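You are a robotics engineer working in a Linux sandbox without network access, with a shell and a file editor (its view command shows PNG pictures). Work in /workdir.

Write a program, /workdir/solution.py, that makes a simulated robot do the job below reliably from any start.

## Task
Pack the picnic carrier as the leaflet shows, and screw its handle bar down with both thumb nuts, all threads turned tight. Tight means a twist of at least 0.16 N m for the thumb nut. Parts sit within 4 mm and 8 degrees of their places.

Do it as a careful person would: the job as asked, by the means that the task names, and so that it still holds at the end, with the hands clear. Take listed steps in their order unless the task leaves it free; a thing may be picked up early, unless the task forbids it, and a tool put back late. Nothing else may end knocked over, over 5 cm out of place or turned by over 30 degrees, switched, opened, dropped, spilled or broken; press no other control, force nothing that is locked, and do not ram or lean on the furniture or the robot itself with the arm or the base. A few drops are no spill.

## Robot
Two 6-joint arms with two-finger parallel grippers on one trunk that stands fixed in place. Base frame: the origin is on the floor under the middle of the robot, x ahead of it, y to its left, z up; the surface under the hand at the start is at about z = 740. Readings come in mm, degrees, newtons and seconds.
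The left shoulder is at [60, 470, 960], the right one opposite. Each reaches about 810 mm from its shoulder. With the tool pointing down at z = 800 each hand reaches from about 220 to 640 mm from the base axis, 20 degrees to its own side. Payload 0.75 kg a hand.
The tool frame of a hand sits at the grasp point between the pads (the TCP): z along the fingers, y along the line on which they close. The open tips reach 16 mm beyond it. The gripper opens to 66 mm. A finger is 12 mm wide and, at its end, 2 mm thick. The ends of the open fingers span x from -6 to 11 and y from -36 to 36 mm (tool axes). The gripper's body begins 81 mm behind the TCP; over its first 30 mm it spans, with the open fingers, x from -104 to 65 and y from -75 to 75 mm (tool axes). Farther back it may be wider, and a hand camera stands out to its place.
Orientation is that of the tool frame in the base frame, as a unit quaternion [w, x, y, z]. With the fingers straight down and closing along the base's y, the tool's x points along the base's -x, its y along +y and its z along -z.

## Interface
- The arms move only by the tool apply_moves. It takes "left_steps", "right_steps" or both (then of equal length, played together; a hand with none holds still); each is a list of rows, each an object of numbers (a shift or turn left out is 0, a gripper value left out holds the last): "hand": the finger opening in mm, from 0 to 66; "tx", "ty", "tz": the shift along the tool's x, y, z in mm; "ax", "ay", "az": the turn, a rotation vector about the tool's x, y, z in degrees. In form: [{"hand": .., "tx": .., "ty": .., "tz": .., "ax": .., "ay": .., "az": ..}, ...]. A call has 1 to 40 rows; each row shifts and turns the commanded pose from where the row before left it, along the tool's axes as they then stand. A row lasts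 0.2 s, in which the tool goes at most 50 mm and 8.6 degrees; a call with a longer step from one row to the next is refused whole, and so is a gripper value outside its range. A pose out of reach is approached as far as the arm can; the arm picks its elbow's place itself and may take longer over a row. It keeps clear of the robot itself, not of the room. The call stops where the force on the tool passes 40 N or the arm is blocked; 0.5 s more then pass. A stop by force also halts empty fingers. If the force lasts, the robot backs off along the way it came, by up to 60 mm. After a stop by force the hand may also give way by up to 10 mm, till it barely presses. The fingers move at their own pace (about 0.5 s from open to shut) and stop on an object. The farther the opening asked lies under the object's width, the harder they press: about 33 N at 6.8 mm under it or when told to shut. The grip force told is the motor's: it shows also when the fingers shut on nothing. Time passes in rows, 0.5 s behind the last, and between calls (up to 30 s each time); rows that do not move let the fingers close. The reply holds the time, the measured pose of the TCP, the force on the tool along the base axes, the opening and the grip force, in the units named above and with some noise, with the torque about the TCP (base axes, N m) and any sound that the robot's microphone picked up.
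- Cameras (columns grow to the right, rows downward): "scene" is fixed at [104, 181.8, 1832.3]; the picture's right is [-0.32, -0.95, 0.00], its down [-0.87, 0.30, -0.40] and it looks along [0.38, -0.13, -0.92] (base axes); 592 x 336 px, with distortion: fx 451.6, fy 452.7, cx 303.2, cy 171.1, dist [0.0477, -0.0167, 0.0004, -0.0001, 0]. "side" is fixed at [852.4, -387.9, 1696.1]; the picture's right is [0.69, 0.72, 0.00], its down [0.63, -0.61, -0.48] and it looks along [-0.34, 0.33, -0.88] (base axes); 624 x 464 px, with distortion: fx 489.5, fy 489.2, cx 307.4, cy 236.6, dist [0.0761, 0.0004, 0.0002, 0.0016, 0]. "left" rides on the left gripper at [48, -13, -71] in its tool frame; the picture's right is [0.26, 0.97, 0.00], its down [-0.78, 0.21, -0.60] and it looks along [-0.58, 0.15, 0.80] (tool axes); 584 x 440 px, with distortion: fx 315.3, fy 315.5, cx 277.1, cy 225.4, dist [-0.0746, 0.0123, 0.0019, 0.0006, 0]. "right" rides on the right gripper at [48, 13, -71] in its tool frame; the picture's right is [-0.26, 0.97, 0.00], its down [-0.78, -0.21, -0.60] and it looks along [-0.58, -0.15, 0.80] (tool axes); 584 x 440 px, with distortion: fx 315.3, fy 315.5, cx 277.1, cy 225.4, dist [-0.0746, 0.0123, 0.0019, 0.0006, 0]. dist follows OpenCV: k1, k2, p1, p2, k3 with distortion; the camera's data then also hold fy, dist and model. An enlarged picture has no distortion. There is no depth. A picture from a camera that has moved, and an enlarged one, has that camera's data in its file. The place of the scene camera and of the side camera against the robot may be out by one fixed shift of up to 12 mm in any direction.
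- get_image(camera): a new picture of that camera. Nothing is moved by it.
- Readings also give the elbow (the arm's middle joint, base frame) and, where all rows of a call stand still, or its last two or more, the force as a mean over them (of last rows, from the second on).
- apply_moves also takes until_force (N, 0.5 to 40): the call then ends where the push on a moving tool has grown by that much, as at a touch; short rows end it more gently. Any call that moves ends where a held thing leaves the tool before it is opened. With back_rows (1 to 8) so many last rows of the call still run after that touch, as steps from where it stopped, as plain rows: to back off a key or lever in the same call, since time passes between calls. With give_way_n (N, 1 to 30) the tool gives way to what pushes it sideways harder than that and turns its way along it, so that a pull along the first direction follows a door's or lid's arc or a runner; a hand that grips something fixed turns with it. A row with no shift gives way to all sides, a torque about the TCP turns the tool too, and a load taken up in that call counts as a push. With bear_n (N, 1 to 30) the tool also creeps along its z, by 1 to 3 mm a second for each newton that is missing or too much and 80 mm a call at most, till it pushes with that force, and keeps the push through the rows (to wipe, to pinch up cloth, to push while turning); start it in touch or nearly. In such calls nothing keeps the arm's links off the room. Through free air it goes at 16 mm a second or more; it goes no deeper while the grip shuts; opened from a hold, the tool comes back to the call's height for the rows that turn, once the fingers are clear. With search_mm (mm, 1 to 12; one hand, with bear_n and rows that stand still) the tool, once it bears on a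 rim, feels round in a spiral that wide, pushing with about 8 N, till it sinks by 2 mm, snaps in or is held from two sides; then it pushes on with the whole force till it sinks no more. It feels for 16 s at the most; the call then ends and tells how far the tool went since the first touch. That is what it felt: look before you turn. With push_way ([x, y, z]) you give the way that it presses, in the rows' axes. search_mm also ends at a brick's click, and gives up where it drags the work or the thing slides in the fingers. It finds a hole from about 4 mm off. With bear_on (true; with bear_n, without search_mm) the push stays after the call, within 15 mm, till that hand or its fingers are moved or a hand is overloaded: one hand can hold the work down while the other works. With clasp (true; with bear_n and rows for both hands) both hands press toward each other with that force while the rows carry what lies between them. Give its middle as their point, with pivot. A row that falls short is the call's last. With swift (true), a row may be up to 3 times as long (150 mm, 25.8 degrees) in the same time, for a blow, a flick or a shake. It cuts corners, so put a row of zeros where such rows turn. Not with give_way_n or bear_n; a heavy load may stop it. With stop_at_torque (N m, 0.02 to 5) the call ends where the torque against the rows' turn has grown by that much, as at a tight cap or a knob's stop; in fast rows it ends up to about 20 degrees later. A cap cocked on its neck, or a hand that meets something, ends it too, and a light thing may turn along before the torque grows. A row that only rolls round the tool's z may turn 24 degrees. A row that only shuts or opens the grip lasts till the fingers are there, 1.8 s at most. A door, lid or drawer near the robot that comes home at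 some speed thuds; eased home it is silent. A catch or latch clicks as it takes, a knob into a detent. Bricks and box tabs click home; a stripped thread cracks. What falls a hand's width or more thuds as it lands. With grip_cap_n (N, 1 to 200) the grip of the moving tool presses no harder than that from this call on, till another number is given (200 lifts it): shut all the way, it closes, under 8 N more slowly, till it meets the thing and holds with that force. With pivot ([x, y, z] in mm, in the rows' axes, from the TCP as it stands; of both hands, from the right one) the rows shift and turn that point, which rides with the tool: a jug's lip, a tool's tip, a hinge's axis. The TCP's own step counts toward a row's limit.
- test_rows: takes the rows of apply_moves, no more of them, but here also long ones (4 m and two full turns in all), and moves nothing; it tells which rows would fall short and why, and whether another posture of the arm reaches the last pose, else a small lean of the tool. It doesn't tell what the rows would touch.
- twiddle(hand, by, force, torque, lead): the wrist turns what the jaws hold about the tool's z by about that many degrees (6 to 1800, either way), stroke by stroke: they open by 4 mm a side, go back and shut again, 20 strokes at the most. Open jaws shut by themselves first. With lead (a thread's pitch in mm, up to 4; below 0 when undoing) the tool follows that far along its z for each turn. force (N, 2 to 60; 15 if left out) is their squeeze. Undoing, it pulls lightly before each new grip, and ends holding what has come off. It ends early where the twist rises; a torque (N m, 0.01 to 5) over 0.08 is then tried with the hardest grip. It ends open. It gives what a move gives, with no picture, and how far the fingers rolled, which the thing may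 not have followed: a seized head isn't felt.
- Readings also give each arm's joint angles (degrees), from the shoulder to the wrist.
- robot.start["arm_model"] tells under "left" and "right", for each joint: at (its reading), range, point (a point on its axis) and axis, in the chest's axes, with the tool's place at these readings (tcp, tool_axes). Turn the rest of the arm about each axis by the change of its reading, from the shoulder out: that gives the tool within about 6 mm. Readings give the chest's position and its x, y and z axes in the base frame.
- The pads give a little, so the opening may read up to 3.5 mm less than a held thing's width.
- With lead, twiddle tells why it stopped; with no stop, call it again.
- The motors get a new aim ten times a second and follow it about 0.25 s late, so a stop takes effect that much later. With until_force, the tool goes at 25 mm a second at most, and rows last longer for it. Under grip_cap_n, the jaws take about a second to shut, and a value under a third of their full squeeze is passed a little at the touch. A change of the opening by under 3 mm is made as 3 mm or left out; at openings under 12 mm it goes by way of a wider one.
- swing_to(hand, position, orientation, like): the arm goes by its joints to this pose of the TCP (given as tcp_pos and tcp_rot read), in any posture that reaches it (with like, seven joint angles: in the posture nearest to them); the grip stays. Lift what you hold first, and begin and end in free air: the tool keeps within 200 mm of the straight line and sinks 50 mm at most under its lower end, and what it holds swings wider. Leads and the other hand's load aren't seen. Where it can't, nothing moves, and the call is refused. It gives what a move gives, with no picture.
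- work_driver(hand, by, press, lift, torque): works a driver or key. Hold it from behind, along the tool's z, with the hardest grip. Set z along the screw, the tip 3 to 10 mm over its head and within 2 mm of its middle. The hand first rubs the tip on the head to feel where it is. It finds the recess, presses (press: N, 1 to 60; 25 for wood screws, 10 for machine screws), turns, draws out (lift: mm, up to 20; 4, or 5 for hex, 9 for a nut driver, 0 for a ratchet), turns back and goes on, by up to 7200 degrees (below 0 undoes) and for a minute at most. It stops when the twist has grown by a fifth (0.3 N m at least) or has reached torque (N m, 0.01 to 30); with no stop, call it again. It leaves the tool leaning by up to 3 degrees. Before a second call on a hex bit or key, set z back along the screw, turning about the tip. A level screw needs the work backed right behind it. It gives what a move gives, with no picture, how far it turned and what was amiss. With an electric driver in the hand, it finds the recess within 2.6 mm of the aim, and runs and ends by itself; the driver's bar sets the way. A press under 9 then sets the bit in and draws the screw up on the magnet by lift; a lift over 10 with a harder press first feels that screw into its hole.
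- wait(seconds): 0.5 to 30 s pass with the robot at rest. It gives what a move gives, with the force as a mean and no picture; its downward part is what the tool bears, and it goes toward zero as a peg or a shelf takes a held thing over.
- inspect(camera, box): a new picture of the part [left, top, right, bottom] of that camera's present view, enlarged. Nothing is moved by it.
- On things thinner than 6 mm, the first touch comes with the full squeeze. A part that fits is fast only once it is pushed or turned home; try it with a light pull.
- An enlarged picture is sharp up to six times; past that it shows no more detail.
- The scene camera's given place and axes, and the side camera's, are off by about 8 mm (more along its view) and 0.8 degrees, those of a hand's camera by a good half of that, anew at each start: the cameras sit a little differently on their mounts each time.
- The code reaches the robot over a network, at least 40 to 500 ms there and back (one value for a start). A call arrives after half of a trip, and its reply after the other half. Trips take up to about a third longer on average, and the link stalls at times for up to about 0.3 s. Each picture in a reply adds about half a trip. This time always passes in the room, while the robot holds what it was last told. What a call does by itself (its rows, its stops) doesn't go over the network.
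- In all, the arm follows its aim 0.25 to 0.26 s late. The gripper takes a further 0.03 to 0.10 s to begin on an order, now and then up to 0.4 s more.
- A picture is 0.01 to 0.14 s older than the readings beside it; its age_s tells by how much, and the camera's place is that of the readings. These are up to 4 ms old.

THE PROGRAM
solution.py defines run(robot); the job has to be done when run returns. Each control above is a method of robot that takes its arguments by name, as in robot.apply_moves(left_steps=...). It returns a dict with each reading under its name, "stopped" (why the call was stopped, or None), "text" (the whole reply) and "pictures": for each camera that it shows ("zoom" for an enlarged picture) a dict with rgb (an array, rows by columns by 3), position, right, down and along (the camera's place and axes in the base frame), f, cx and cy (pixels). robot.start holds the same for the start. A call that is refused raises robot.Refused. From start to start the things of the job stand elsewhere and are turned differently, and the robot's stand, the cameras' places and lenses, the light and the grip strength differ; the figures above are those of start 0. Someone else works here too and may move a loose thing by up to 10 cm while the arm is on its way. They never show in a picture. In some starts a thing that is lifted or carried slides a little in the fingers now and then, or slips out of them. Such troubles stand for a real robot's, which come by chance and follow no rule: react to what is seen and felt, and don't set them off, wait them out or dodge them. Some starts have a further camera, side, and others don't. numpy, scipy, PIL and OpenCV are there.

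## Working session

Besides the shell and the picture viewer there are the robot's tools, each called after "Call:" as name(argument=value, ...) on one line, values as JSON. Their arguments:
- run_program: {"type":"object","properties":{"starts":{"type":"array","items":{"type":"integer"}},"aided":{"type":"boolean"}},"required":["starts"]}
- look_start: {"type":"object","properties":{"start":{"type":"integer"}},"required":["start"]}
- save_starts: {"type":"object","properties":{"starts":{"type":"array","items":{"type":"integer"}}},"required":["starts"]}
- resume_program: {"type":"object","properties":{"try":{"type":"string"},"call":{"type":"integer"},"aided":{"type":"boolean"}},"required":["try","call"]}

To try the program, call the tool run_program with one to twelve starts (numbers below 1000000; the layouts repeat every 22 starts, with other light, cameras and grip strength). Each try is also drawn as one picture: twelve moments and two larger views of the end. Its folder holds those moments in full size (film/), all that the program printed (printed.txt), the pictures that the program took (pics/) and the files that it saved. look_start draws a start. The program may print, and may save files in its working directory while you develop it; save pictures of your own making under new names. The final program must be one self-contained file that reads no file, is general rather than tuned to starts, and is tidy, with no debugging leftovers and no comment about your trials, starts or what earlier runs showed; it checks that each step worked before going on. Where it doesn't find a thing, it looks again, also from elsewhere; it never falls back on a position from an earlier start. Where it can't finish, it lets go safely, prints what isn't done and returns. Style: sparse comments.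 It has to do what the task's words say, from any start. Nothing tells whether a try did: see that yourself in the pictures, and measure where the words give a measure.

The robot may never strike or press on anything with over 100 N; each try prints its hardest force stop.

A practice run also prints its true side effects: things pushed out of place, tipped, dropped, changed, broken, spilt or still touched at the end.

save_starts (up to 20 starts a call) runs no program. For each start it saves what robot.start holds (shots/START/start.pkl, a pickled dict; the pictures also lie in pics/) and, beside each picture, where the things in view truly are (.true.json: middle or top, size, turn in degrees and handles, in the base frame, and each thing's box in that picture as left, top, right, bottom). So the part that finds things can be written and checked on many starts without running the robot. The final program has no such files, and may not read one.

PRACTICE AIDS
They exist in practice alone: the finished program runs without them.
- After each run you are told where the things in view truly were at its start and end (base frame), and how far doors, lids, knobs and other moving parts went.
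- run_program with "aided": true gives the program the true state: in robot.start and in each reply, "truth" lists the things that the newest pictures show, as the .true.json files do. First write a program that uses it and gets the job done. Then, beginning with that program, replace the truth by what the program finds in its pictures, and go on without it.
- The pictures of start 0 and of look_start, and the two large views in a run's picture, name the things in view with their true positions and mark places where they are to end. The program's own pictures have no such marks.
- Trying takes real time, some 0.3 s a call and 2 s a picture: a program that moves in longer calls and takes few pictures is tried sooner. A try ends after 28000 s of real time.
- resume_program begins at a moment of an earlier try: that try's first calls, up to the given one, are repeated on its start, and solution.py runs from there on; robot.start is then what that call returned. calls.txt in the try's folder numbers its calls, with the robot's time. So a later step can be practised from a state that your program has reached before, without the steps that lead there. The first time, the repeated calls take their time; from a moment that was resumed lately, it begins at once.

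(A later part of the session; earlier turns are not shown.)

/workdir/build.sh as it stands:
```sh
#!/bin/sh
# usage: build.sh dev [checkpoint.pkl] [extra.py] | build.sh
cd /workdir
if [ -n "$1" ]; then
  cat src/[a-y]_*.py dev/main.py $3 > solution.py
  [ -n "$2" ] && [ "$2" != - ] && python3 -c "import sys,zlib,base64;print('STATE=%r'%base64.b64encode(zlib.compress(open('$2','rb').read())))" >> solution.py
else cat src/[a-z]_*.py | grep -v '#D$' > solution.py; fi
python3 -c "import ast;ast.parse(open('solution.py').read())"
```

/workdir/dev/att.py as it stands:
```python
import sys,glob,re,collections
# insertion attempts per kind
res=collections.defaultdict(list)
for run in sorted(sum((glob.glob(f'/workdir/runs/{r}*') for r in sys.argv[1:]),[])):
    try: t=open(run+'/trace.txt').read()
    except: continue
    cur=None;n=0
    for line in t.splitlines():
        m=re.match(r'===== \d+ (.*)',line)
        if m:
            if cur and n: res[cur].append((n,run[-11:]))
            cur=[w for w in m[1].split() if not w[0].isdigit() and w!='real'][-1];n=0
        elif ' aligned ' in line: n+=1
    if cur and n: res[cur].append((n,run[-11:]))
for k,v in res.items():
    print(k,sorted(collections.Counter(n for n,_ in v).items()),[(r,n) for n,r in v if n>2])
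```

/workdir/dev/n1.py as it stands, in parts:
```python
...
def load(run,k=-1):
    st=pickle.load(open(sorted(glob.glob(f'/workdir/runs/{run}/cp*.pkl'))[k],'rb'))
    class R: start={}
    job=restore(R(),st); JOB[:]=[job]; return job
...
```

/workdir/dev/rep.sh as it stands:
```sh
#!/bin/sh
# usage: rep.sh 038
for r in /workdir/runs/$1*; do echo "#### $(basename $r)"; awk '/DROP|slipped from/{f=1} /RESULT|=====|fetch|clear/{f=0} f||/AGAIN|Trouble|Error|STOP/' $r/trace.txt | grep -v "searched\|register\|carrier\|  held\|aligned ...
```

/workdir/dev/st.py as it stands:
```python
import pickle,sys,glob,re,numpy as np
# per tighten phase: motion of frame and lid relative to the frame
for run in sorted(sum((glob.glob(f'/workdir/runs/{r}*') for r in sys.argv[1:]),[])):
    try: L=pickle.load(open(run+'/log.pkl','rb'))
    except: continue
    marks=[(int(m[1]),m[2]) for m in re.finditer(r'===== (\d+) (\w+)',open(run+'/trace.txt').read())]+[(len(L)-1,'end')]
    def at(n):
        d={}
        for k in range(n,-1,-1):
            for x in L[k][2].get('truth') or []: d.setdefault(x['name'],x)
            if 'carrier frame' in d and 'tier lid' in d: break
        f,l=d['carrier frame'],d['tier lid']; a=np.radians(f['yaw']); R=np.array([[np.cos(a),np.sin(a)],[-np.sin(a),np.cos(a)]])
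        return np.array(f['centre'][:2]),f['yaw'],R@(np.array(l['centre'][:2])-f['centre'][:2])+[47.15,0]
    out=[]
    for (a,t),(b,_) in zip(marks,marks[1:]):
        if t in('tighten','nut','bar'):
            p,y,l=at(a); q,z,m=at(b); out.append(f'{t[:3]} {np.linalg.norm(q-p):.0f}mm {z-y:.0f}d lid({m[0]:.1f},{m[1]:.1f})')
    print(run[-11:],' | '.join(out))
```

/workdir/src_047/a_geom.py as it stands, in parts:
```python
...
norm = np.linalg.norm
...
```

Call:
resume_program(try="043_start57", call=100, aided=true)

```text
start 57: the program ran to its end; ended at 454 s after 126 calls; force stops 0; side effects: none; picture: runs/051_start57/film.png
truly, at the start (base frame, mm): carrier frame middle [424.0, 6.0, 836.0], turned 175.0 degrees; green tier middle [629.0, 323.0, 763.0], turned 20.0 degrees; white tier middle [368.0, 376.0, 763.0], turned -53.0 degrees; pink tier middle [586.0, 170.0, 763.0], turned -90.0 degrees; cross divider middle [513.0, -167.0, 755.0], turned 57.0 degrees; tier lid middle [363.0, 205.0, 754.0], turned -126.0 degrees; sake flask middle [638.0, -140.0, 798.0], turned 40.0 degrees; sake cup middle [379.0, -167.0, 754.0], turned 140.0 degrees; sake flask middle [288.0, -214.0, 798.0], turned -35.0 degrees; sake cup middle [669.0, -364.0, 754.0], turned 41.0 degrees; spice shaker middle [349.0, -356.0, 780.0], turned -8.0 degrees; handle bar middle [481.0, -440.0, 765.0], turned 52.0 degrees; thumb nut middle [293.0, -108.0, 748.0], turned -50.0 degrees; thumb nut middle [395.0, -286.0, 748.0], turned -146.0 degrees
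truly, at the end (base frame, mm): carrier frame middle [397.0, 24.0, 836.0], turned -134.0 degrees; green tier middle [629.0, 323.0, 763.0], turned 20.0 degrees; white tier middle [368.0, 376.0, 763.0], turned -53.0 degrees; pink tier middle [586.0, 170.0, 763.0], turned -90.0 degrees; cross divider middle [513.0, -167.0, 755.0], turned 57.0 degrees; tier lid middle [363.0, 205.0, 754.0], turned -126.0 degrees; sake flask middle [638.0, -140.0, 798.0], turned 40.0 degrees; sake cup middle [379.0, -167.0, 754.0], turned 140.0 degrees; sake flask middle [288.0, -214.0, 798.0], turned -35.0 degrees; sake cup middle [669.0, -364.0, 754.0], turned 41.0 degrees; spice shaker middle [349.0, -356.0, 780.0], turned -8.0 degrees; handle bar middle [497.0, -391.0, 765.0], turned 31.0 degrees; thumb nut middle [489.0, 300.0, 748.0], turned -93.0 degrees; thumb nut middle [395.0, -286.0, 748.0], turned -146.0 degrees
FINISHED real 171
RSS 224 calls 127 time 453.6
END ['green tier', 'divider', 'white tier', 'pink tier', 'lid', 'shaker', 'flask', 'flask', 'cup', 'cup', 'bar', 'nut', 'nut']
```

```bash
cd /workdir && grep -v 'register\|  study' runs/051_start57/trace.txt | cut -c1-170
```

```text
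100 XLAY 0.69
102 spot bar 0.54 0.59 [-1.2   0.16 -0.05  0.01 -0.01  0.07] 0.99
104   near bar 0.39 0.74 0.48 170 [ 0.1  -0.2   0.25 -0.04 -0.05 -0.09]
108 took bar right tilt 30.00 gap 10.10 [ 0.16 -0.03 -1.81  0.19 -0.11 -0.19] q [ -4.  56.  69.  15.  81. 117.]
127 search bar 0.53 [ 508.64 -413.31  760.92] 111.00
127   leads [(0.53, [509.0, -413.0, 761.0], 111), (0.55, [509.0, -414.0, 759.0], 108)]
136 searched
136 topple bar 0.00 [ 507.74 -413.2   760.92] 111.00
154 search bar 0.60 [ 497.65 -394.62  740.  ] 0.00
154   leads [(0.6, [498.0, -395.0, 740.0], 0), (0.61, [499.0, -396.0, 739.0], 9)]
163 searched
163 XDONE bar 0.00 [ 496.67 -394.54  740.  ]
163 XLAY 1.16
165 spot bar 0.42 0.63 [ 0.03 -0.   -0.01  0.    0.    0.02] 1.00
167   near bar 0.47 0.77 0.84 346 [-0.08 -0.18  0.25  0.01  0.1   0.06]
171 took bar right tilt 30.00 gap 10.10 [-0.53  0.83 -1.67  0.35  0.07 -0.05] q [ -1.  54.  71.  25.  72. -44.]
190 search bar 0.51 [ 507.71 -411.91  760.92] 111.00
190   leads [(0.51, [508.0, -412.0, 761.0], 111), (0.54, [508.0, -412.0, 759.0], 107)]
199 searched
199 topple bar 0.00 [ 506.51 -412.29  760.92] 111.00
217 search bar 0.57 [ 497.2  -393.82  740.  ] 0.00
217   leads [(0.57, [497.0, -394.0, 740.0], 0), (0.61, [498.0, -396.0, 738.0], 9)]
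226 searched
226 XDONE bar 0.00 [ 496.43 -393.62  740.  ]
```

```bash
cd /workdir && ./build.sh dev
```

```text
(no output)
```

Call:
run_program(starts=[88,89,90,91,92,93,94,95,96,97,98,99], aided=true)

```text
start 88: the program ran to its end; ended at 1432 s after 766 calls; force stops 0; side effects: none; picture: runs/052_start88/film.png
truly, at the start (base frame, mm): carrier frame middle [502.0, 53.0, 836.0], turned -94.0 degrees; green tier middle [604.0, 469.0, 763.0], turned -87.0 degrees; white tier middle [441.0, 424.0, 763.0], turned 6.0 degrees; pink tier middle [591.0, 286.0, 763.0], turned 99.0 degrees; cross divider middle [347.0, -39.0, 755.0], turned -85.0 degrees; tier lid middle [442.0, 265.0, 754.0], turned -86.0 degrees; sake flask middle [632.0, -129.0, 798.0], turned -117.0 degrees; sake cup middle [663.0, -335.0, 754.0], turned 130.0 degrees; sake flask middle [658.0, -40.0, 798.0], turned 7.0 degrees; sake cup middle [360.0, -164.0, 754.0], turned 135.0 degrees; spice shaker middle [493.0, -141.0, 780.0], turned 19.0 degrees; handle bar middle [443.0, -394.0, 765.0], turned 28.0 degrees; thumb nut middle [288.0, -178.0, 748.0], turned -65.0 degrees; thumb nut middle [508.0, -239.0, 748.0], turned 47.0 degrees
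truly, at the end (base frame, mm): carrier frame middle [356.0, 4.0, 836.0], turned -92.0 degrees; green tier middle [357.0, 50.0, 778.0], turned -2.0 degrees; white tier middle [358.0, 50.0, 820.0], turned -92.0 degrees; pink tier middle [357.0, 49.0, 862.0], turned 88.0 degrees; cross divider middle [357.0, 50.0, 778.0], turned 88.0 degrees; tier lid middle [357.0, 49.0, 895.0], turned -92.0 degrees; sake flask middle [322.0, -42.0, 812.0], turned 1.0 degrees; sake cup middle [321.0, -42.0, 864.0], turned -172.0 degrees; sake flask middle [388.0, -44.0, 812.0], turned -100.0 degrees; sake cup middle [387.0, -45.0, 864.0], turned 12.0 degrees; spice shaker middle [353.0, -87.0, 794.0], turned -90.0 degrees; handle bar middle [356.0, 3.0, 938.0], turned 88.0 degrees; thumb nut middle [359.0, 123.0, 931.0], turned -92.0 degrees; thumb nut middle [352.0, -115.0, 931.0], turned 172.0 degrees
FINISHED real 1054
RSS 346 calls 767 time 1431.6
END []

start 89: the program ran to its end; ended at 1778 s after 999 calls; force stops 0; side effects: none; picture: runs/052_start89/film.png
truly, at the start (base frame, mm): carrier frame middle [431.0, 146.0, 836.0], turned 66.0 degrees; green tier middle [594.0, 617.0, 763.0], turned 42.0 degrees; white tier middle [335.0, 600.0, 763.0], turned -166.0 degrees; pink tier middle [600.0, 419.0, 763.0], turned -171.0 degrees; cross divider middle [330.0, -94.0, 755.0], turned 73.0 degrees; tier lid middle [431.0, 409.0, 754.0], turned -129.0 degrees; sake flask middle [624.0, 309.0, 798.0], turned 82.0 degrees; sake cup middle [595.0, 46.0, 754.0], turned -57.0 degrees; sake flask middle [503.0, -111.0, 798.0], turned 5.0 degrees; sake cup middle [607.0, 130.0, 754.0], turned -119.0 degrees; spice shaker middle [393.0, -350.0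, 780.0], turned 159.0 degrees; handle bar middle [550.0, -233.0, 765.0], turned -4.0 degrees; thumb nut middle [517.0, -373.0, 748.0], turned -61.0 degrees; thumb nut middle [364.0, -216.0, 748.0], turned -22.0 degrees
truly, at the end (base frame, mm): carrier frame middle [338.0, 4.0, 836.0], turned 90.0 degrees; green tier middle [339.0, -43.0, 778.0], turned -90.0 degrees; white tier middle [339.0, -43.0, 820.0], turned 1.0 degrees; pink tier middle [339.0, -43.0, 862.0], turned 91.0 degrees; cross divider middle [339.0, -43.0, 778.0], turned 90.0 degrees; tier lid middle [339.0, -43.0, 895.0], turned -89.0 degrees; sake flask middle [371.0, 52.0, 812.0], turned 174.0 degrees; sake cup middle [371.0, 51.0, 864.0], turned 109.0 degrees; sake flask middle [306.0, 50.0, 812.0], turned 64.0 degrees; sake cup middle [305.0, 51.0, 864.0], turned -163.0 degrees; spice shaker middle [338.0, 94.0, 794.0], turned -155.0 degrees; handle bar middle [338.0, 4.0, 938.0], turned 91.0 degrees; thumb nut middle [339.0, -115.0, 931.0], turned -133.0 degrees; thumb nut middle [338.0, 123.0, 931.0], turned 133.0 degrees
FINISHED real 1290
RSS 344 calls 1000 time 1777.6
END []

start 90: the program ran to its end; ended at 1549 s after 908 calls; force stops 0; side effects: none; picture: runs/052_start90/film.png
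truly, at the start (base frame, mm): carrier frame middle [558.0, -47.0, 836.0], turned -75.0 degrees; green tier middle [567.0, 411.0, 763.0], turned -151.0 degrees; white tier middle [347.0, 415.0, 763.0], turned -121.0 degrees; pink tier middle [578.0, 245.0, 763.0], turned -117.0 degrees; cross divider middle [339.0, -55.0, 755.0], turned 126.0 degrees; tier lid middle [340.0, 123.0, 754.0], turned 149.0 degrees; sake flask middle [362.0, -381.0, 798.0], turned -117.0 degrees; sake cup middle [553.0, -357.0, 754.0], turned -96.0 degrees; sake flask middle [556.0, -270.0, 798.0], turned 98.0 degrees; sake cup middle [739.0, -293.0, 754.0], turned -169.0 degrees; spice shaker middle [291.0, -349.0, 780.0], turned 46.0 degrees; handle bar middle [440.0, -533.0, 765.0], turned -152.0 degrees; thumb nut middle [359.0, -216.0, 748.0], turned 91.0 degrees; thumb nut middle [410.0, -166.0, 748.0], turned -168.0 degrees; leaflet middle [777.0, -36.0, 873.0], turned -91.0 degrees
truly, at the end (base frame, mm): carrier frame middle [350.0, -103.0, 836.0], turned -75.0 degrees; green tier middle [338.0, -58.0, 778.0], turned 105.0 degrees; white tier middle [338.0, -58.0, 820.0], turned 105.0 degrees; pink tier middle [338.0, -57.0, 862.0], turned -165.0 degrees; cross divider middle [338.0, -57.0, 778.0], turned 105.0 degrees; tier lid middle [338.0, -58.0, 895.0], turned 105.0 degrees; sake flask middle [393.0, -141.0, 812.0], turned -87.0 degrees; sake cup middle [393.0, -141.0, 864.0], turned -65.0 degrees; sake flask middle [329.0, -158.0, 812.0], turned 113.0 degrees; sake cup middle [329.0, -158.0, 864.0], turned -167.0 degrees; spice shaker middle [373.0, -191.0, 794.0], turned -70.0 degrees; handle bar middle [351.0, -104.0, 938.0], turned -75.0 degrees; thumb nut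 middle [319.0, 12.0, 931.0], turned -38.0 degrees; thumb nut middle [381.0, -218.0, 931.0], turned -127.0 degrees
FINISHED real 1138
RSS 349 calls 909 time 1548.8
END []

start 91: the program ran to its end; ended at 1614 s after 750 calls; force stops 0; side effects: none; picture: runs/052_start91/film.png
truly, at the start (base frame, mm): carrier frame middle [499.0, 38.0, 836.0], turned 146.0 degrees; green tier middle [624.0, 478.0, 763.0], turned -38.0 degrees; white tier middle [428.0, 435.0, 763.0], turned -133.0 degrees; pink tier middle [557.0, 278.0, 763.0], turned -95.0 degrees; cross divider middle [549.0, -266.0, 755.0], turned 99.0 degrees; tier lid middle [372.0, 271.0, 754.0], turned -172.0 degrees; sake flask middle [322.0, -172.0, 798.0], turned 1.0 degrees; sake cup middle [372.0, -297.0, 754.0], turned 139.0 degrees; sake flask middle [388.0, -205.0, 798.0], turned 78.0 degrees; sake cup middle [455.0, -372.0, 754.0], turned -2.0 degrees; spice shaker middle [604.0, -400.0, 780.0], turned 96.0 degrees; handle bar middle [700.0, -341.0, 765.0], turned 70.0 degrees; thumb nut middle [637.0, -131.0, 748.0], turned -117.0 degrees; thumb nut middle [518.0, -130.0, 748.0], turned 90.0 degrees
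truly, at the end (base frame, mm): carrier frame middle [405.0, 13.0, 836.0], turned -106.0 degrees; green tier middle [418.0, 58.0, 778.0], turned -106.0 degrees; white tier middle [418.0, 57.0, 820.0], turned 164.0 degrees; pink tier middle [418.0, 58.0, 862.0], turned 164.0 degrees; cross divider middle [417.0, 57.0, 778.0], turned 163.0 degrees; tier lid middle [418.0, 58.0, 895.0], turned -106.0 degrees; sake flask middle [361.0, -22.0, 812.0], turned -29.0 degrees; sake cup middle [361.0, -22.0, 864.0], turned 64.0 degrees; sake flask middle [424.0, -40.0, 812.0], turned 17.0 degrees; sake cup middle [423.0, -42.0, 864.0], turned -33.0 degrees; spice shaker middle [380.0, -74.0, 794.0], turned -10.0 degrees; handle bar middle [405.0, 14.0, 938.0], turned 74.0 degrees; thumb nut middle [438.0, 127.0, 931.0], turned 43.0 degrees; thumb nut middle [372.0, -101.0, 931.0], turned -105.0 degrees
FINISHED real 1070
RSS 343 calls 751 time 1613.8
END []

start 92: the program ran to its end; ended at 1445 s after 773 calls; force stops 0; side effects: none; picture: runs/052_start92/film.png
truly, at the start (base frame, mm): carrier frame middle [394.0, -10.0, 836.0], turned 178.0 degrees; green tier middle [578.0, 336.0, 763.0], turned 119.0 degrees; white tier middle [361.0, 351.0, 763.0], turned 35.0 degrees; pink tier middle [531.0, 172.0, 763.0], turned 93.0 degrees; cross divider middle [314.0, -342.0, 755.0], turned 9.0 degrees; tier lid middle [331.0, 170.0, 754.0], turned 143.0 degrees; sake flask middle [561.0, -200.0, 798.0], turned -141.0 degrees; sake cup middle [588.0, -22.0, 754.0], turned 172.0 degrees; sake flask middle [325.0, -183.0, 798.0], turned 71.0 degrees; sake cup middle [440.0, -249.0, 754.0], turned -87.0 degrees; spice shaker middle [407.0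, -350.0, 780.0], turned 17.0 degrees; handle bar middle [496.0, -519.0, 765.0], turned -52.0 degrees; thumb nut middle [419.0, -157.0, 748.0], turned -6.0 degrees; thumb nut middle [242.0, -136.0, 748.0], turned -60.0 degrees; leaflet middle [745.0, -60.0, 873.0], turned -92.0 degrees
truly, at the end (base frame, mm): carrier frame middle [361.0, -48.0, 836.0], turned 148.0 degrees; green tier middle [401.0, -74.0, 778.0], turned 58.0 degrees; white tier middle [401.0, -75.0, 820.0], turned -123.0 degrees; pink tier middle [401.0, -74.0, 862.0], turned 58.0 degrees; cross divider middle [402.0, -75.0, 778.0], turned 147.0 degrees; tier lid middle [401.0, -73.0, 895.0], turned -122.0 degrees; sake flask middle [339.0, 5.0, 812.0], turned 53.0 degrees; sake cup middle [339.0, 6.0, 864.0], turned 138.0 degrees; sake flask middle [305.0, -50.0, 812.0], turned -96.0 degrees; sake cup middle [304.0, -51.0, 864.0], turned -60.0 degrees; spice shaker middle [285.0, 1.0, 794.0], turned 150.0 degrees; handle bar middle [362.0, -47.0, 938.0], turned 148.0 degrees; thumb nut middle [261.0, 16.0, 931.0], turned -16.0 degrees; thumb nut middle [462.0, -112.0, 931.0], turned 83.0 degrees
FINISHED real 1070
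RSS 340 calls 774 time 1444.8
END []

start 93: the program ran to its end; ended at 1459 s after 778 calls; force stops 0; side effects: none; picture: runs/052_start93/film.png
truly, at the start (base frame, mm): carrier frame middle [463.0, 0.0, 836.0], turned 104.0 degrees; green tier middle [680.0, 508.0, 763.0], turned -36.0 degrees; white tier middle [358.0, 448.0, 763.0], turned 28.0 degrees; pink tier middle [664.0, 265.0, 763.0], turned -120.0 degrees; cross divider middle [308.0, -252.0, 755.0], turned -3.0 degrees; tier lid middle [351.0, 265.0, 754.0], turned 148.0 degrees; sake flask middle [480.0, -191.0, 798.0], turned -116.0 degrees; sake cup middle [637.0, -122.0, 754.0], turned -180.0 degrees; sake flask middle [529.0, -286.0, 798.0], turned 6.0 degrees; sake cup middle [291.0, -39.0, 754.0], turned 113.0 degrees; spice shaker middle [397.0, -193.0, 780.0], turned 43.0 degrees; handle bar middle [550.0, -394.0, 765.0], turned 7.0 degrees; thumb nut middle [421.0, -319.0, 748.0], turned 103.0 degrees; thumb nut middle [593.0, -188.0, 748.0], turned 105.0 degrees
truly, at the end (base frame, mm): carrier frame middle [357.0, 4.0, 836.0], turned -75.0 degrees; green tier middle [344.0, 49.0, 778.0], turned 15.0 degrees; white tier middle [345.0, 50.0, 820.0], turned 15.0 degrees; pink tier middle [346.0, 49.0, 862.0], turned -75.0 degrees; cross divider middle [345.0, 49.0, 778.0], turned -165.0 degrees; tier lid middle [346.0, 50.0, 895.0], turned 105.0 degrees; sake flask middle [337.0, -49.0, 812.0], turned -161.0 degrees; sake cup middle [401.0, -32.0, 864.0], turned 75.0 degrees; sake flask middle [400.0, -33.0, 812.0], turned -174.0 degrees; sake cup middle [336.0, -48.0, 864.0], turned 80.0 degrees; spice shaker middle [380.0, -84.0, 794.0], turned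 -60.0 degrees; handle bar middle [357.0, 5.0, 938.0], turned 105.0 degrees; thumb nut middle [387.0, -111.0, 931.0], turned 116.0 degrees; thumb nut middle [326.0, 119.0, 931.0], turned -141.0 degrees
FINISHED real 1034
RSS 336 calls 779 time 1459.2
END []

start 94: the program ran to its end; ended at 1688 s after 855 calls; force stops 0; side effects: none; picture: runs/052_start94/film.png
truly, at the start (base frame, mm): carrier frame middle [478.0, 117.0, 836.0], turned -5.0 degrees; green tier middle [529.0, 479.0, 763.0], turned -43.0 degrees; white tier middle [354.0, 501.0, 763.0], turned 160.0 degrees; pink tier middle [518.0, 304.0, 763.0], turned 172.0 degrees; cross divider middle [321.0, -155.0, 755.0], turned 12.0 degrees; tier lid middle [325.0, 284.0, 754.0], turned -178.0 degrees; sake flask middle [323.0, -274.0, 798.0], turned 48.0 degrees; sake cup middle [419.0, -14.0, 754.0], turned -155.0 degrees; sake flask middle [554.0, -142.0, 798.0], turned 115.0 degrees; sake cup middle [674.0, -248.0, 754.0], turned 140.0 degrees; spice shaker middle [429.0, -129.0, 780.0], turned -116.0 degrees; handle bar middle [413.0, -363.0, 765.0], turned 178.0 degrees; thumb nut middle [500.0, -14.0, 748.0], turned 145.0 degrees; thumb nut middle [603.0, -51.0, 748.0], turned 161.0 degrees
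truly, at the end (base frame, mm): carrier frame middle [360.0, 0.0, 836.0], turned -76.0 degrees; green tier middle [348.0, 45.0, 778.0], turned -76.0 degrees; white tier middle [348.0, 46.0, 820.0], turned 104.0 degrees; pink tier middle [348.0, 45.0, 862.0], turned 14.0 degrees; cross divider middle [348.0, 45.0, 778.0], turned 14.0 degrees; tier lid middle [348.0, 45.0, 895.0], turned 104.0 degrees; sake flask middle [340.0, -53.0, 812.0], turned 17.0 degrees; sake cup middle [340.0, -54.0, 864.0], turned -165.0 degrees; sake flask middle [403.0, -37.0, 812.0], turned 107.0 degrees; sake cup middle [404.0, -37.0, 864.0], turned -113.0 degrees; spice shaker middle [383.0, -88.0, 794.0], turned 166.0 degrees; handle bar middle [360.0, -1.0, 938.0], turned -75.0 degrees; thumb nut middle [390.0, -115.0, 931.0], turned 145.0 degrees; thumb nut middle [331.0, 116.0, 931.0], turned 105.0 degrees
FINISHED real 1223
RSS 343 calls 856 time 1687.9
END []

start 95: the program ran to its end; ended at 1774 s after 832 calls; force stops 0; side effects: none; picture: runs/052_start95/film.png
truly, at the start (base frame, mm): carrier frame middle [516.0, 6.0, 836.0], turned -25.0 degrees; green tier middle [638.0, 462.0, 763.0], turned -98.0 degrees; white tier middle [463.0, 460.0, 763.0], turned -122.0 degrees; pink tier middle [630.0, 238.0, 763.0], turned -61.0 degrees; cross divider middle [412.0, -224.0, 755.0], turned -87.0 degrees; tier lid middle [393.0, 217.0, 754.0], turned -151.0 degrees; sake flask middle [322.0, -213.0, 798.0], turned 2.0 degrees; sake cup middle [563.0, -153.0, 754.0], turned 97.0 degrees; sake flask middle [631.0, -284.0, 798.0], turned 50.0 degrees; sake cup middle [479.0, -333.0, 754.0], turned -173.0 degrees; spice shaker middle [678.0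, -142.0, 780.0], turned -116.0 degrees; handle bar middle [579.0, -480.0, 765.0], turned 150.0 degrees; thumb nut middle [508.0, -263.0, 748.0], turned -126.0 degrees; thumb nut middle [334.0, -66.0, 748.0], turned -108.0 degrees
truly, at the end (base frame, mm): carrier frame middle [356.0, 17.0, 836.0], turned -93.0 degrees; green tier middle [359.0, 64.0, 778.0], turned -3.0 degrees; white tier middle [359.0, 64.0, 820.0], turned -93.0 degrees; pink tier middle [359.0, 64.0, 862.0], turned -3.0 degrees; cross divider middle [358.0, 63.0, 778.0], turned 177.0 degrees; tier lid middle [358.0, 63.0, 895.0], turned 177.0 degrees; sake flask middle [386.0, -32.0, 812.0], turned 74.0 degrees; sake cup middle [320.0, -28.0, 864.0], turned 154.0 degrees; sake flask middle [322.0, -28.0, 812.0], turned -13.0 degrees; sake cup middle [386.0, -33.0, 864.0], turned -58.0 degrees; spice shaker middle [351.0, -74.0, 794.0], turned -102.0 degrees; handle bar middle [355.0, 16.0, 938.0], turned -93.0 degrees; thumb nut middle [350.0, -102.0, 931.0], turned 177.0 degrees; thumb nut middle [363.0, 136.0, 931.0], turned 27.0 degrees
FINISHED real 1110
RSS 343 calls 833 time 1773.5
END []

start 96: the program ran to its end; ended at 1911 s after 971 calls; force stops 0; side effects: none; picture: runs/052_start96/film.png
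truly, at the start (base frame, mm): carrier frame middle [446.0, 42.0, 836.0], turned 89.0 degrees; green tier middle [667.0, 529.0, 763.0], turned -108.0 degrees; white tier middle [450.0, 500.0, 763.0], turned -103.0 degrees; pink tier middle [579.0, 289.0, 763.0], turned 146.0 degrees; cross divider middle [323.0, -161.0, 755.0], turned 80.0 degrees; tier lid middle [362.0, 341.0, 754.0], turned -76.0 degrees; sake flask middle [725.0, -229.0, 798.0], turned -57.0 degrees; sake cup middle [325.0, 169.0, 754.0], turned 38.0 degrees; sake flask middle [594.0, -213.0, 798.0], turned -74.0 degrees; sake cup middle [474.0, -181.0, 754.0], turned -41.0 degrees; spice shaker middle [560.0, -116.0, 780.0], turned 132.0 degrees; handle bar middle [473.0, -379.0, 765.0], turned 70.0 degrees; thumb nut middle [584.0, -34.0, 748.0], turned 72.0 degrees; thumb nut middle [308.0, -57.0, 748.0], turned 35.0 degrees
truly, at the end (base frame, mm): carrier frame middle [344.0, -16.0, 836.0], turned -88.0 degrees; green tier middle [343.0, 30.0, 778.0], turned 2.0 degrees; white tier middle [344.0, 30.0, 820.0], turned 2.0 degrees; pink tier middle [344.0, 30.0, 862.0], turned -178.0 degrees; cross divider middle [343.0, 30.0, 778.0], turned 2.0 degrees; tier lid middle [344.0, 30.0, 895.0], turned -88.0 degrees; sake flask middle [313.0, -65.0, 812.0], turned 7.0 degrees; sake cup middle [379.0, -63.0, 864.0], turned 82.0 degrees; sake flask middle [379.0, -62.0, 812.0], turned -177.0 degrees; sake cup middle [314.0, -64.0, 864.0], turned -98.0 degrees; spice shaker middle [348.0, -107.0, 794.0], turned 28.0 degrees; handle bar middle [345.0, -16.0, 938.0], turned 92.0 degrees; thumb nut middle [340.0, 103.0, 931.0], turned -14.0 degrees; thumb nut middle [349.0, -135.0, 931.0],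 turned -4.0 degrees
FINISHED real 1297
RSS 343 calls 972 time 1911.2
END []

start 97: the program ran to its end; ended at 1843 s after 1048 calls; force stops 0; side effects: none; picture: runs/052_start97/film.png
truly, at the start (base frame, mm): carrier frame middle [468.0, 184.0, 836.0], turned -178.0 degrees; green tier middle [661.0, 520.0, 763.0], turned 0.0 degrees; white tier middle [418.0, 502.0, 763.0], turned -137.0 degrees; pink tier middle [612.0, 355.0, 763.0], turned 9.0 degrees; cross divider middle [440.0, -86.0, 755.0], turned -128.0 degrees; tier lid middle [427.0, 333.0, 754.0], turned -87.0 degrees; sake flask middle [353.0, 31.0, 798.0], turned -128.0 degrees; sake cup middle [583.0, -11.0, 754.0], turned 52.0 degrees; sake flask middle [566.0, -168.0, 798.0], turned -95.0 degrees; sake cup middle [384.0, -291.0, 754.0], turned -80.0 degrees; spice shaker middle [487.0, 41.0, 780.0], turned 90.0 degrees; handle bar middle [576.0, -303.0, 765.0], turned -158.0 degrees; thumb nut middle [636.0, 92.0, 748.0], turned 79.0 degrees; thumb nut middle [629.0, -138.0, 748.0], turned -77.0 degrees
truly, at the end (base frame, mm): carrier frame middle [384.0, -19.0, 836.0], turned -90.0 degrees; green tier middle [385.0, 28.0, 778.0], turned 0.0 degrees; white tier middle [385.0, 28.0, 820.0], turned 180.0 degrees; pink tier middle [385.0, 28.0, 862.0], turned 0.0 degrees; cross divider middle [386.0, 28.0, 778.0], turned -90.0 degrees; tier lid middle [384.0, 29.0, 895.0], turned 0.0 degrees; sake flask middle [351.0, -67.0, 812.0], turned -113.0 degrees; sake cup middle [350.0, -66.0, 864.0], turned 72.0 degrees; sake flask middle [417.0, -65.0, 812.0], turned -20.0 degrees; sake cup middle [417.0, -65.0, 864.0], turned -1.0 degrees; spice shaker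 middle [384.0, -110.0, 794.0], turned -33.0 degrees; handle bar middle [384.0, -18.0, 938.0], turned -90.0 degrees; thumb nut middle [385.0, 100.0, 931.0], turned -164.0 degrees; thumb nut middle [384.0, -138.0, 931.0], turned 158.0 degrees
FINISHED real 1396
RSS 341 calls 1049 time 1843.4
END []

start 98: the program ran to its end; ended at 1524 s after 802 calls; force stops 0; side effects: none; picture: runs/052_start98/film.png
truly, at the start (base frame, mm): carrier frame middle [431.0, 75.0, 836.0], turned 151.0 degrees; green tier middle [642.0, 473.0, 763.0], turned 104.0 degrees; white tier middle [390.0, 535.0, 763.0], turned -99.0 degrees; pink tier middle [614.0, 319.0, 763.0], turned -72.0 degrees; cross divider middle [516.0, -206.0, 755.0], turned 3.0 degrees; tier lid middle [383.0, 288.0, 754.0], turned -115.0 degrees; sake flask middle [427.0, -415.0, 798.0], turned 8.0 degrees; sake cup middle [397.0, -105.0, 754.0], turned 99.0 degrees; sake flask middle [292.0, -283.0, 798.0], turned -172.0 degrees; sake cup middle [637.0, 160.0, 754.0], turned -125.0 degrees; spice shaker middle [618.0, -106.0, 780.0], turned -149.0 degrees; handle bar middle [477.0, -350.0, 765.0], turned 0.0 degrees; thumb nut middle [616.0, -241.0, 748.0], turned 143.0 degrees; thumb nut middle [321.0, -213.0, 748.0], turned 111.0 degrees
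truly, at the end (base frame, mm): carrier frame middle [336.0, -23.0, 836.0], turned -90.0 degrees; green tier middle [336.0, 24.0, 778.0], turned 180.0 degrees; white tier middle [336.0, 24.0, 820.0], turned 180.0 degrees; pink tier middle [336.0, 23.0, 862.0], turned -90.0 degrees; cross divider middle [337.0, 25.0, 778.0], turned 90.0 degrees; tier lid middle [336.0, 23.0, 895.0], turned 180.0 degrees; sake flask middle [368.0, -71.0, 812.0], turned 173.0 degrees; sake cup middle [304.0, -71.0, 864.0], turned 133.0 degrees; sake flask middle [302.0, -70.0, 812.0], turned -82.0 degrees; sake cup middle [368.0, -71.0, 864.0], turned -167.0 degrees; spice shaker middle [335.0, -115.0, 794.0], turned 104.0 degrees; handle bar middle [335.0, -24.0, 938.0], turned 90.0 degrees; thumb nut middle [335.0, -142.0, 931.0], turned -21.0 degrees; thumb nut middle [336.0, 96.0, 931.0], turned 172.0 degrees
FINISHED real 1117
RSS 342 calls 803 time 1523.9
END []

start 99: the program ran to its end; ended at 1527 s after 903 calls; force stops 0; side effects: none; picture: runs/052_start99/film.png
truly, at the start (base frame, mm): carrier frame middle [478.0, 9.0, 836.0], turned -92.0 degrees; green tier middle [635.0, 430.0, 763.0], turned 167.0 degrees; white tier middle [464.0, 518.0, 763.0], turned -1.0 degrees; pink tier middle [567.0, 269.0, 763.0], turned -97.0 degrees; cross divider middle [329.0, -73.0, 755.0], turned -10.0 degrees; tier lid middle [363.0, 319.0, 754.0], turned 144.0 degrees; sake flask middle [542.0, -252.0, 798.0], turned -93.0 degrees; sake cup middle [363.0, 106.0, 754.0], turned 4.0 degrees; sake flask middle [649.0, -250.0, 798.0], turned -67.0 degrees; sake cup middle [698.0, -429.0, 754.0], turned -118.0 degrees; spice shaker middle [614.0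, -122.0, 780.0], turned 71.0 degrees; handle bar middle [443.0, -356.0, 765.0], turned -22.0 degrees; thumb nut middle [368.0, -171.0, 748.0], turned 162.0 degrees; thumb nut middle [301.0, -234.0, 748.0], turned -177.0 degrees; leaflet middle [764.0, 109.0, 873.0], turned -89.0 degrees
truly, at the end (base frame, mm): carrier frame middle [350.0, 32.0, 836.0], turned -82.0 degrees; green tier middle [343.0, 78.0, 778.0], turned -82.0 degrees; white tier middle [344.0, 78.0, 820.0], turned -82.0 degrees; pink tier middle [345.0, 77.0, 862.0], turned -82.0 degrees; cross divider middle [344.0, 77.0, 778.0], turned 98.0 degrees; tier lid middle [344.0, 77.0, 895.0], turned 98.0 degrees; sake flask middle [390.0, -11.0, 812.0], turned 95.0 degrees; sake cup middle [323.0, -19.0, 864.0], turned -32.0 degrees; sake flask middle [324.0, -21.0, 812.0], turned 91.0 degrees; sake cup middle [390.0, -11.0, 864.0], turned -4.0 degrees; spice shaker middle [363.0, -59.0, 794.0], turned -24.0 degrees; handle bar middle [351.0, 32.0, 938.0], turned 98.0 degrees; thumb nut middle [334.0, 149.0, 931.0], turned 2.0 degrees; thumb nut middle [367.0, -86.0, 931.0], turned -23.0 degrees
FINISHED real 1024
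RSS 338 calls 904 time 1526.5
END []
```

```bash
cd /workdir && sh dev/rep.sh 052 120; python3 dev/att.py 052; python3 dev/st.py 052 | tail -15; grep -h twists runs/052_*/trace.txt | cut -c1-170 | head -30
```

```text
#### 052_start88
617 STOP right stopped in row 17 (right hand): the torque grew by the amount asked; the commanded pose is now the measur
745 STOP left stopped in row 15 (left hand): the torque grew by the amount asked; the commanded pose is now the measured
#### 052_start89
91 STOP left stopped in row 5 (left hand): the held thing left the tool; the commanded pose is now the measured one
91 AGAIN the nut slipped from the hand
113   study nut 0.33 [ 280.35 -196.58  741.74] 1.71
164 STOP left stopped in row 19 (left hand): the held thing left the tool; the commanded pose is now the measured one
164 AGAIN the frame slipped from the hand
176 carry left 0 24 0.00
190   lifted 15 [-3.31  3.86  4.83  0.93  0.68  0.03]
192   carried [ 1.94 -2.2  -0.   -0.   -0.    0.08] [0.17 1.04 9.65 0.42 0.43 0.37] 4.80
298 STOP left stopped in row 40 (left hand): the held thing left the tool; the commanded pose is now the measured one
298 AGAIN the white tier slipped from the hand
319   study white tier 0.55 [378.89 -28.31 801.32] 0.35
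319 put right white tier 0.35 1.86 0 0.00
346 EXAMINED green tier 0.51 [-0.61  0.39  0.12  0.16  0.48  0.21]
550 STOP right stopped in row 5 (right hand): the held thing left the tool; the commanded pose is now the measured one
550 AGAIN the flask slipped from the hand
571   study flask 0.54 [ 500.27 -111.05  741.56] 0.07
581 EXAMINED lid 0.71 [ 0.16 -0.07  0.18  0.02 -0.21  0.03]
848 STOP right stopped in row 16 (right hand): the torque grew by the amount asked; the commanded pose is now the measur
973 STOP left stopped in row 16 (left hand): the torque grew by the amount asked; the commanded pose is now the measured
#### 052_start90
89 AGAIN the nut is no longer under the hand
92 AGAIN the nut stands elsewhere
403 AGAIN the lid has slid too far in the fingers
756 STOP right stopped in row 15 (right hand): the torque grew by the amount asked; the commanded pose is now the measur
875 STOP left stopped in row 17 (left hand): the torque grew by the amount asked; the commanded pose is now the measured
#### 052_start91
69 AGAIN the nut is no longer under the hand
72 AGAIN the nut is not as it was
589 STOP left stopped in row 16 (left hand): the torque grew by the amount asked; the commanded pose is now the measured
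718 STOP right stopped in row 18 (right hand): the torque grew by the amount asked; the commanded pose is now the measur
#### 052_start92
421 AGAIN no grip takes the cup where it seems to be
628 STOP right stopped in row 16 (right hand): the torque grew by the amount asked; the commanded pose is now the measur
751 STOP right stopped in row 17 (right hand): the torque grew by the amount asked; the commanded pose is now the measur
#### 052_start93
495 AGAIN the bar stands elsewhere
640 STOP left stopped in row 15 (left hand): the torque grew by the amount asked; the commanded pose is now the measured
757 STOP right stopped in row 14 (right hand): the torque grew by the amount asked; the commanded pose is now the measur
#### 052_start94
437 STOP right stopped in row 5 (right hand): the held thing left the tool; the commanded pose is now the measured one
437 AGAIN the flask slipped from the hand
458   study flask 0.33 [ 408.19 -267.36  740.36] 0.07
468 EXAMINED lid 0.62 [-0.48 -0.16  0.44  0.14 -0.18  0.08]
533 STOP right stopped in row 6 (right hand): the held thing left the tool; the commanded pose is now the measured one
533 AGAIN the cup slipped from the hand
555   study cup 0.50 [ 651.53 -218.97  741.  ] 0.20
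565 EXAMINED lid 0.60 [0.47 0.03 0.31 0.03 0.28 0.03]
722 STOP left stopped in row 18 (left hand): the torque grew by the amount asked; the commanded pose is now the measured
831 STOP right stopped in row 16 (right hand): the torque grew by the amount asked; the commanded pose is now the measur
#### 052_start95
671 STOP right stopped in row 12 (right hand): the torque grew by the amount asked; the commanded pose is now the measur
787 STOP left stopped in row 16 (left hand): the torque grew by the amount asked; the commanded pose is now the measured
#### 052_start96
165 AGAIN the nut is no longer under the hand
168 AGAIN the nut is not as it was
660 AGAIN the cup does not go in
831 STOP left stopped in row 15 (left hand): the torque grew by the amount asked; the commanded pose is now the measured
950 STOP right stopped in row 15 (right hand): the torque grew by the amount asked; the commanded pose is now the measur
#### 052_start97
154 AGAIN the fingers met something at the nut
574 STOP right stopped in row 12 (right hand): the held thing left the tool; the commanded pose is now the measured one
574 AGAIN the bar slipped from the hand
595   study bar 0.19 [473.23 -90.08 746.69] 4.32
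595 put right bar 4.32 6.35 0 18.03
597 AGAIN the bar is not as it was
618   study bar 0.20 [467.97 -97.59 748.35] 6.75
618 put right bar 6.75 5.21 0 18.03
620 AGAIN the bar is not as it was
642   study bar 0.23 [ 455.09 -128.43  751.65] 11.60
642 put right bar 11.60 5.15 0 18.03
655 AGAIN the bar has swung in the fingers
677 EXAMINED lid 0.57 [ 0.54 -0.34  0.56  0.3   0.31  0.3 ]
690 AGAIN the bar stands elsewhere
861 STOP left stopped in row 20 (left hand): the torque grew by the amount asked; the commanded pose is now the measured
1011 STOP right stopped in row 19 (right hand): the torque grew by the amount asked; the commanded pose is now the measu
#### 052_start98
218 AGAIN the divider stands elsewhere
626 STOP left stopped in row 16 (left hand): the torque grew by the amount asked; the commanded pose is now the measured
766 STOP right stopped in row 16 (right hand): the torque grew by the amount asked; the commanded pose is now the measur
#### 052_start99
208 AGAIN the divider is not in the fingers
220 AGAIN the divider stands elsewhere
744 STOP left stopped in row 17 (left hand): the torque grew by the amount asked; the commanded pose is now the measured
883 STOP right stopped in row 16 (right hand): the torque grew by the amount asked; the commanded pose is now the measur
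tier [(1, 29), (2, 5), (3, 1), (5, 1)] [('052_start89', 3), ('052_start90', 5)]
divider [(1, 12)] []
lid [(1, 11), (2, 2)] []
shaker [(1, 12)] []
flask [(1, 24)] []
cup [(1, 19), (2, 4), (3, 1), (7, 1)] [('052_start96', 7), ('052_start99', 3)]
bar [(1, 12)] []
nut [(1, 23), (2, 1)] []
052_start88 bar 0mm 0d lid(2.1,0.0) | nut 0mm 0d lid(2.1,0.0) | tig 4mm -2d lid(1.1,-0.6) | nut 0mm 0d lid(1.1,-0.6) | tig 1mm 0d lid(2.1,-0.6)
052_start89 bar 0mm 0d lid(0.1,-0.0) | nut 0mm 0d lid(0.1,-0.0) | tig 0mm 0d lid(0.1,-0.0) | nut 0mm 0d lid(0.1,-0.0) | tig 0mm 0d lid(0.1,-1.0)
052_start90 bar 0mm 0d lid(-0.4,0.3) | nut 0mm 0d lid(-0.4,0.3) | tig 0mm 0d lid(0.6,0.1) | nut 0mm -1d lid(-0.4,-0.5) | tig 3mm 1d lid(0.6,0.1)
052_start91 bar 0mm 0d lid(0.6,-0.9) | nut 0mm 0d lid(0.6,-0.9) | tig 0mm 0d lid(0.6,-0.9) | nut 0mm 0d lid(0.3,0.1) | tig 0mm 0d lid(0.3,0.1)
052_start92 bar 0mm 0d lid(-0.4,0.3) | nut 0mm 0d lid(-0.4,0.3) | tig 0mm 0d lid(-0.4,0.3) | nut 0mm 0d lid(-0.4,0.3) | tig 6mm -2d lid(-0.0,0.0)
052_start93 bar 0mm 0d lid(-0.1,1.3) | bar 0mm 0d lid(-0.1,1.3) | nut 0mm 0d lid(-0.1,1.3) | tig 0mm 0d lid(-0.1,1.3) | nut 0mm 0d lid(-0.1,1.3) | tig 0mm 0d lid(-0.1,1.3)
052_start94 bar 0mm -1d lid(0.6,-0.8) | nut 0mm 0d lid(0.6,-0.8) | tig 0mm 0d lid(1.6,-1.0) | nut 0mm 0d lid(1.6,-1.0) | tig 1mm 0d lid(0.6,-0.8)
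052_start95 bar 0mm 0d lid(0.2,-0.8) | nut 0mm 0d lid(0.2,-0.8) | tig 5mm -2d lid(1.1,-0.4) | nut 1mm 0d lid(1.1,-0.4) | tig 0mm 0d lid(1.1,-0.4)
052_start96 bar 0mm 0d lid(1.1,2.0) | nut 0mm 0d lid(1.1,2.0) | tig 5mm 2d lid(2.2,1.6) | nut 0mm 0d lid(2.2,1.6) | tig 0mm 0d lid(1.2,1.6)
052_start97 bar 0mm 0d lid(-0.9,0.0) | bar 0mm 0d lid(-0.9,0.0) | bar 0mm 0d lid(-0.9,0.0) | nut 0mm 0d lid(-0.9,0.0) | tig 1mm 0d lid(-0.9,-1.0) | nut 0mm 0d lid(-0.9,-1.0) | tig 1mm 0d lid(-0.9,0.0)
052_start98 bar 0mm 0d lid(1.1,0.0) | nut 0mm 0d lid(1.1,0.0) | tig 0mm 0d lid(1.1,0.0) | nut 0mm 0d lid(1.1,-1.0) | tig 0mm 0d lid(1.1,0.0)
052_start99 bar 0mm 0d lid(1.2,0.8) | nut 0mm 0d lid(1.2,0.8) | tig 13mm 7d lid(0.8,0.5) | nut 0mm 0d lid(0.8,0.5) | tig 1mm 0d lid(1.8,0.3)
641   twists 0.10 [0.   0.16 0.13 0.13 0.12 0.1  0.12 0.03 0.13 0.17 0.21 0.23 0.23 0.27 0.33] 26.00 25.50
760   twists 0.14 [0.   0.2  0.23 0.25 0.3 ] 25.70 25.70
876   twists 0.13 [0.   0.17 0.19 0.17 0.14 0.18 0.1  0.1  0.1  0.1  0.09 0.05 0.08 0.07 0.22 0.23 0.26 0.33] 25.80 25.30
993   twists 0.12 [ 0.    0.1   0.08 -0.02  0.14  0.16  0.17  0.25  0.28  0.27] 26.00 25.50
768   twists 0.12 [0.   0.33 0.28] 25.50 25.50
902   twists 0.15 [0.   0.18 0.19 0.17 0.16 0.13 0.13 0.16 0.14 0.08 0.1  0.1  0.03 0.06 0.2  0.23 0.28 0.32] 25.80 25.50
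614   twists 0.12 [0.   0.18 0.15 0.18 0.15 0.11 0.1  0.06 0.04 0.21 0.25 0.2  0.26 0.22 0.32 0.28] 26.10 25.50
744   twists 0.10 [0.   0.14 0.14 0.1  0.09 0.09 0.07 0.08 0.17 0.13 0.19 0.22 0.22 0.23 0.27 0.23 0.26 0.3 ] 25.80 25.50
647   twists 0.11 [0.   0.01 0.14 0.22 0.23 0.21 0.24 0.31 0.34] 25.80 25.80
767   twists 0.11 [0.   0.25 0.18 0.3  0.23 0.3  0.29] 25.60 25.60
661   twists 0.13 [0.   0.18 0.06 0.14 0.2  0.11 0.08 0.13 0.18 0.18 0.28 0.27] 26.00 25.50
772   twists 0.13 [0.   0.03 0.08 0.24 0.24 0.29 0.32] 25.70 25.50
737   twists 0.11 [0.   0.09 0.16 0.18 0.26 0.26] 25.60 25.60
849   twists 0.13 [0.   0.04 0.12 0.17 0.19 0.24 0.27 0.29] 25.60 25.40
689   twists 0.13 [0.   0.09 0.05 0.04 0.04 0.22 0.21 0.27 0.28] 26.20 25.60
826   twists 0.15 [ 0.    0.22  0.15  0.11  0.16  0.16  0.15  0.16  0.14  0.09  0.11  0.    0.04 -0.    0.    0.08  0.14  0.15  0.17  0.2   0.25  0.2   0.23  0.24  0.2   
851   twists 0.14 [0.   0.1  0.12 0.15 0.19 0.23 0.26 0.25 0.25 0.31] 25.40 25.40
965   twists 0.14 [0.   0.07 0.17 0.2  0.27 0.3 ] 25.40 25.20
886   twists 0.12 [0.   0.   0.08 0.08 0.1  0.15 0.15 0.18 0.2  0.17 0.22 0.29 0.27] 25.90 25.30
1042   twists 0.13 [ 0.    0.27  0.24  0.26  0.23  0.23  0.18  0.17  0.14  0.16  0.16  0.12  0.16  0.07 -0.02  0.13  0.16  0.17  0.24  0.28  0.3 ] 25.90 25.30
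667   twists 0.11 [0.   0.1  0.22 0.21 0.26 0.22 0.2  0.14 0.12 0.15 0.22 0.09 0.14 0.09 0.1  0.1  0.06 0.06 0.08 0.11 0.08 0.18 0.19 0.13 0.23 0.2  0.28 0.25 0.21 0.15 0
796   twists 0.13 [0.   0.17 0.16 0.14 0.14 0.08 0.11 0.08 0.1  0.02 0.01 0.01 0.11 0.16 0.2  0.22 0.22 0.24 0.31 0.3 ] 26.20 25.70
776   twists 0.17 [0.   0.25 0.15 0.19 0.18 0.13 0.17 0.11 0.14 0.1  0.16 0.12 0.04 0.12 0.06 0.   0.07 0.19 0.13 0.22 0.2  0.27 0.31] 25.60 25.50
897   twists 0.11 [0.   0.27 0.31] 25.30 25.50
```

```bash
cd /workdir && cat > dev/tw.py <<'EOF'
import pickle,sys,numpy as np
r,a,b=sys.argv[1],int(sys.argv[2]),int(sys.argv[3])
L=pickle.load(open(f'runs/{r}/log.pkl','rb'))
first=True
for n in range(a,b+1):
    name,k,rep=L[n]
    if name!='apply_moves': continue
    side='left' if 'left_steps' in k else 'right'
    tr=rep.get('truth') or []
    f=[t for t in tr if t['name']=='carrier frame']; nuts=[t for t in tr if t['name']=='thumb nut']
    p=np.array(rep[side+'_tcp_pos'])
    nut=min(nuts,key=lambda t:np.linalg.norm(np.array(t['centre'])-p)) if nuts else None
    if first and nut: print(nut); first=False
    print(n,len(k[side+'_steps']),'q6',rep[side+'_joint angles'][-1],'tq',rep[side+'_wrist_torque'],'gap',rep[side+'_finger_gap'],'F',f and (f[0]['centre'],f[0]['turn']) ,'N',nut and (nut['centre'][2],nut['turn'], f and round((nut['turn']-f[0]['turn'])%360,1)))
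EOF
python3 - <<'EOF'
import pickle
L=pickle.load(open('/workdir/runs/052_start97/log.pkl','rb'))
print([t for t in L[1030][2]['truth'] if t['name'] in('thumb nut',)][0])
EOF
sed -n '/def roll/,/^$/p;/def read/,/^$/p' src/d_arm.py; grep -n twist src/d_arm.py
```

```text
{'name': 'thumb nut', 'centre': [385.0, 100.0, 931.0], 'size': [27.0, 27.0, 16.0], 'yaw': -164.0, 'tilt': 0, 'foot_top_z': [923.0, 939.0]}
    def roll(self, angle, step=23.0, **options):
        count = int(np.ceil(abs(angle) / step)) or 1
        self.aim, self.lean[5] = self.aim @ pose(R=turn(Z * angle)), np.sign(angle)
        return self.send([{'az': float(angle) / count} for _ in range(count)], **options)

86:        self.gap, self.twist = reply[self.side + '_finger_gap'], -self.read[:3, 2] @ reply[self.side + '_wrist_torque']
```

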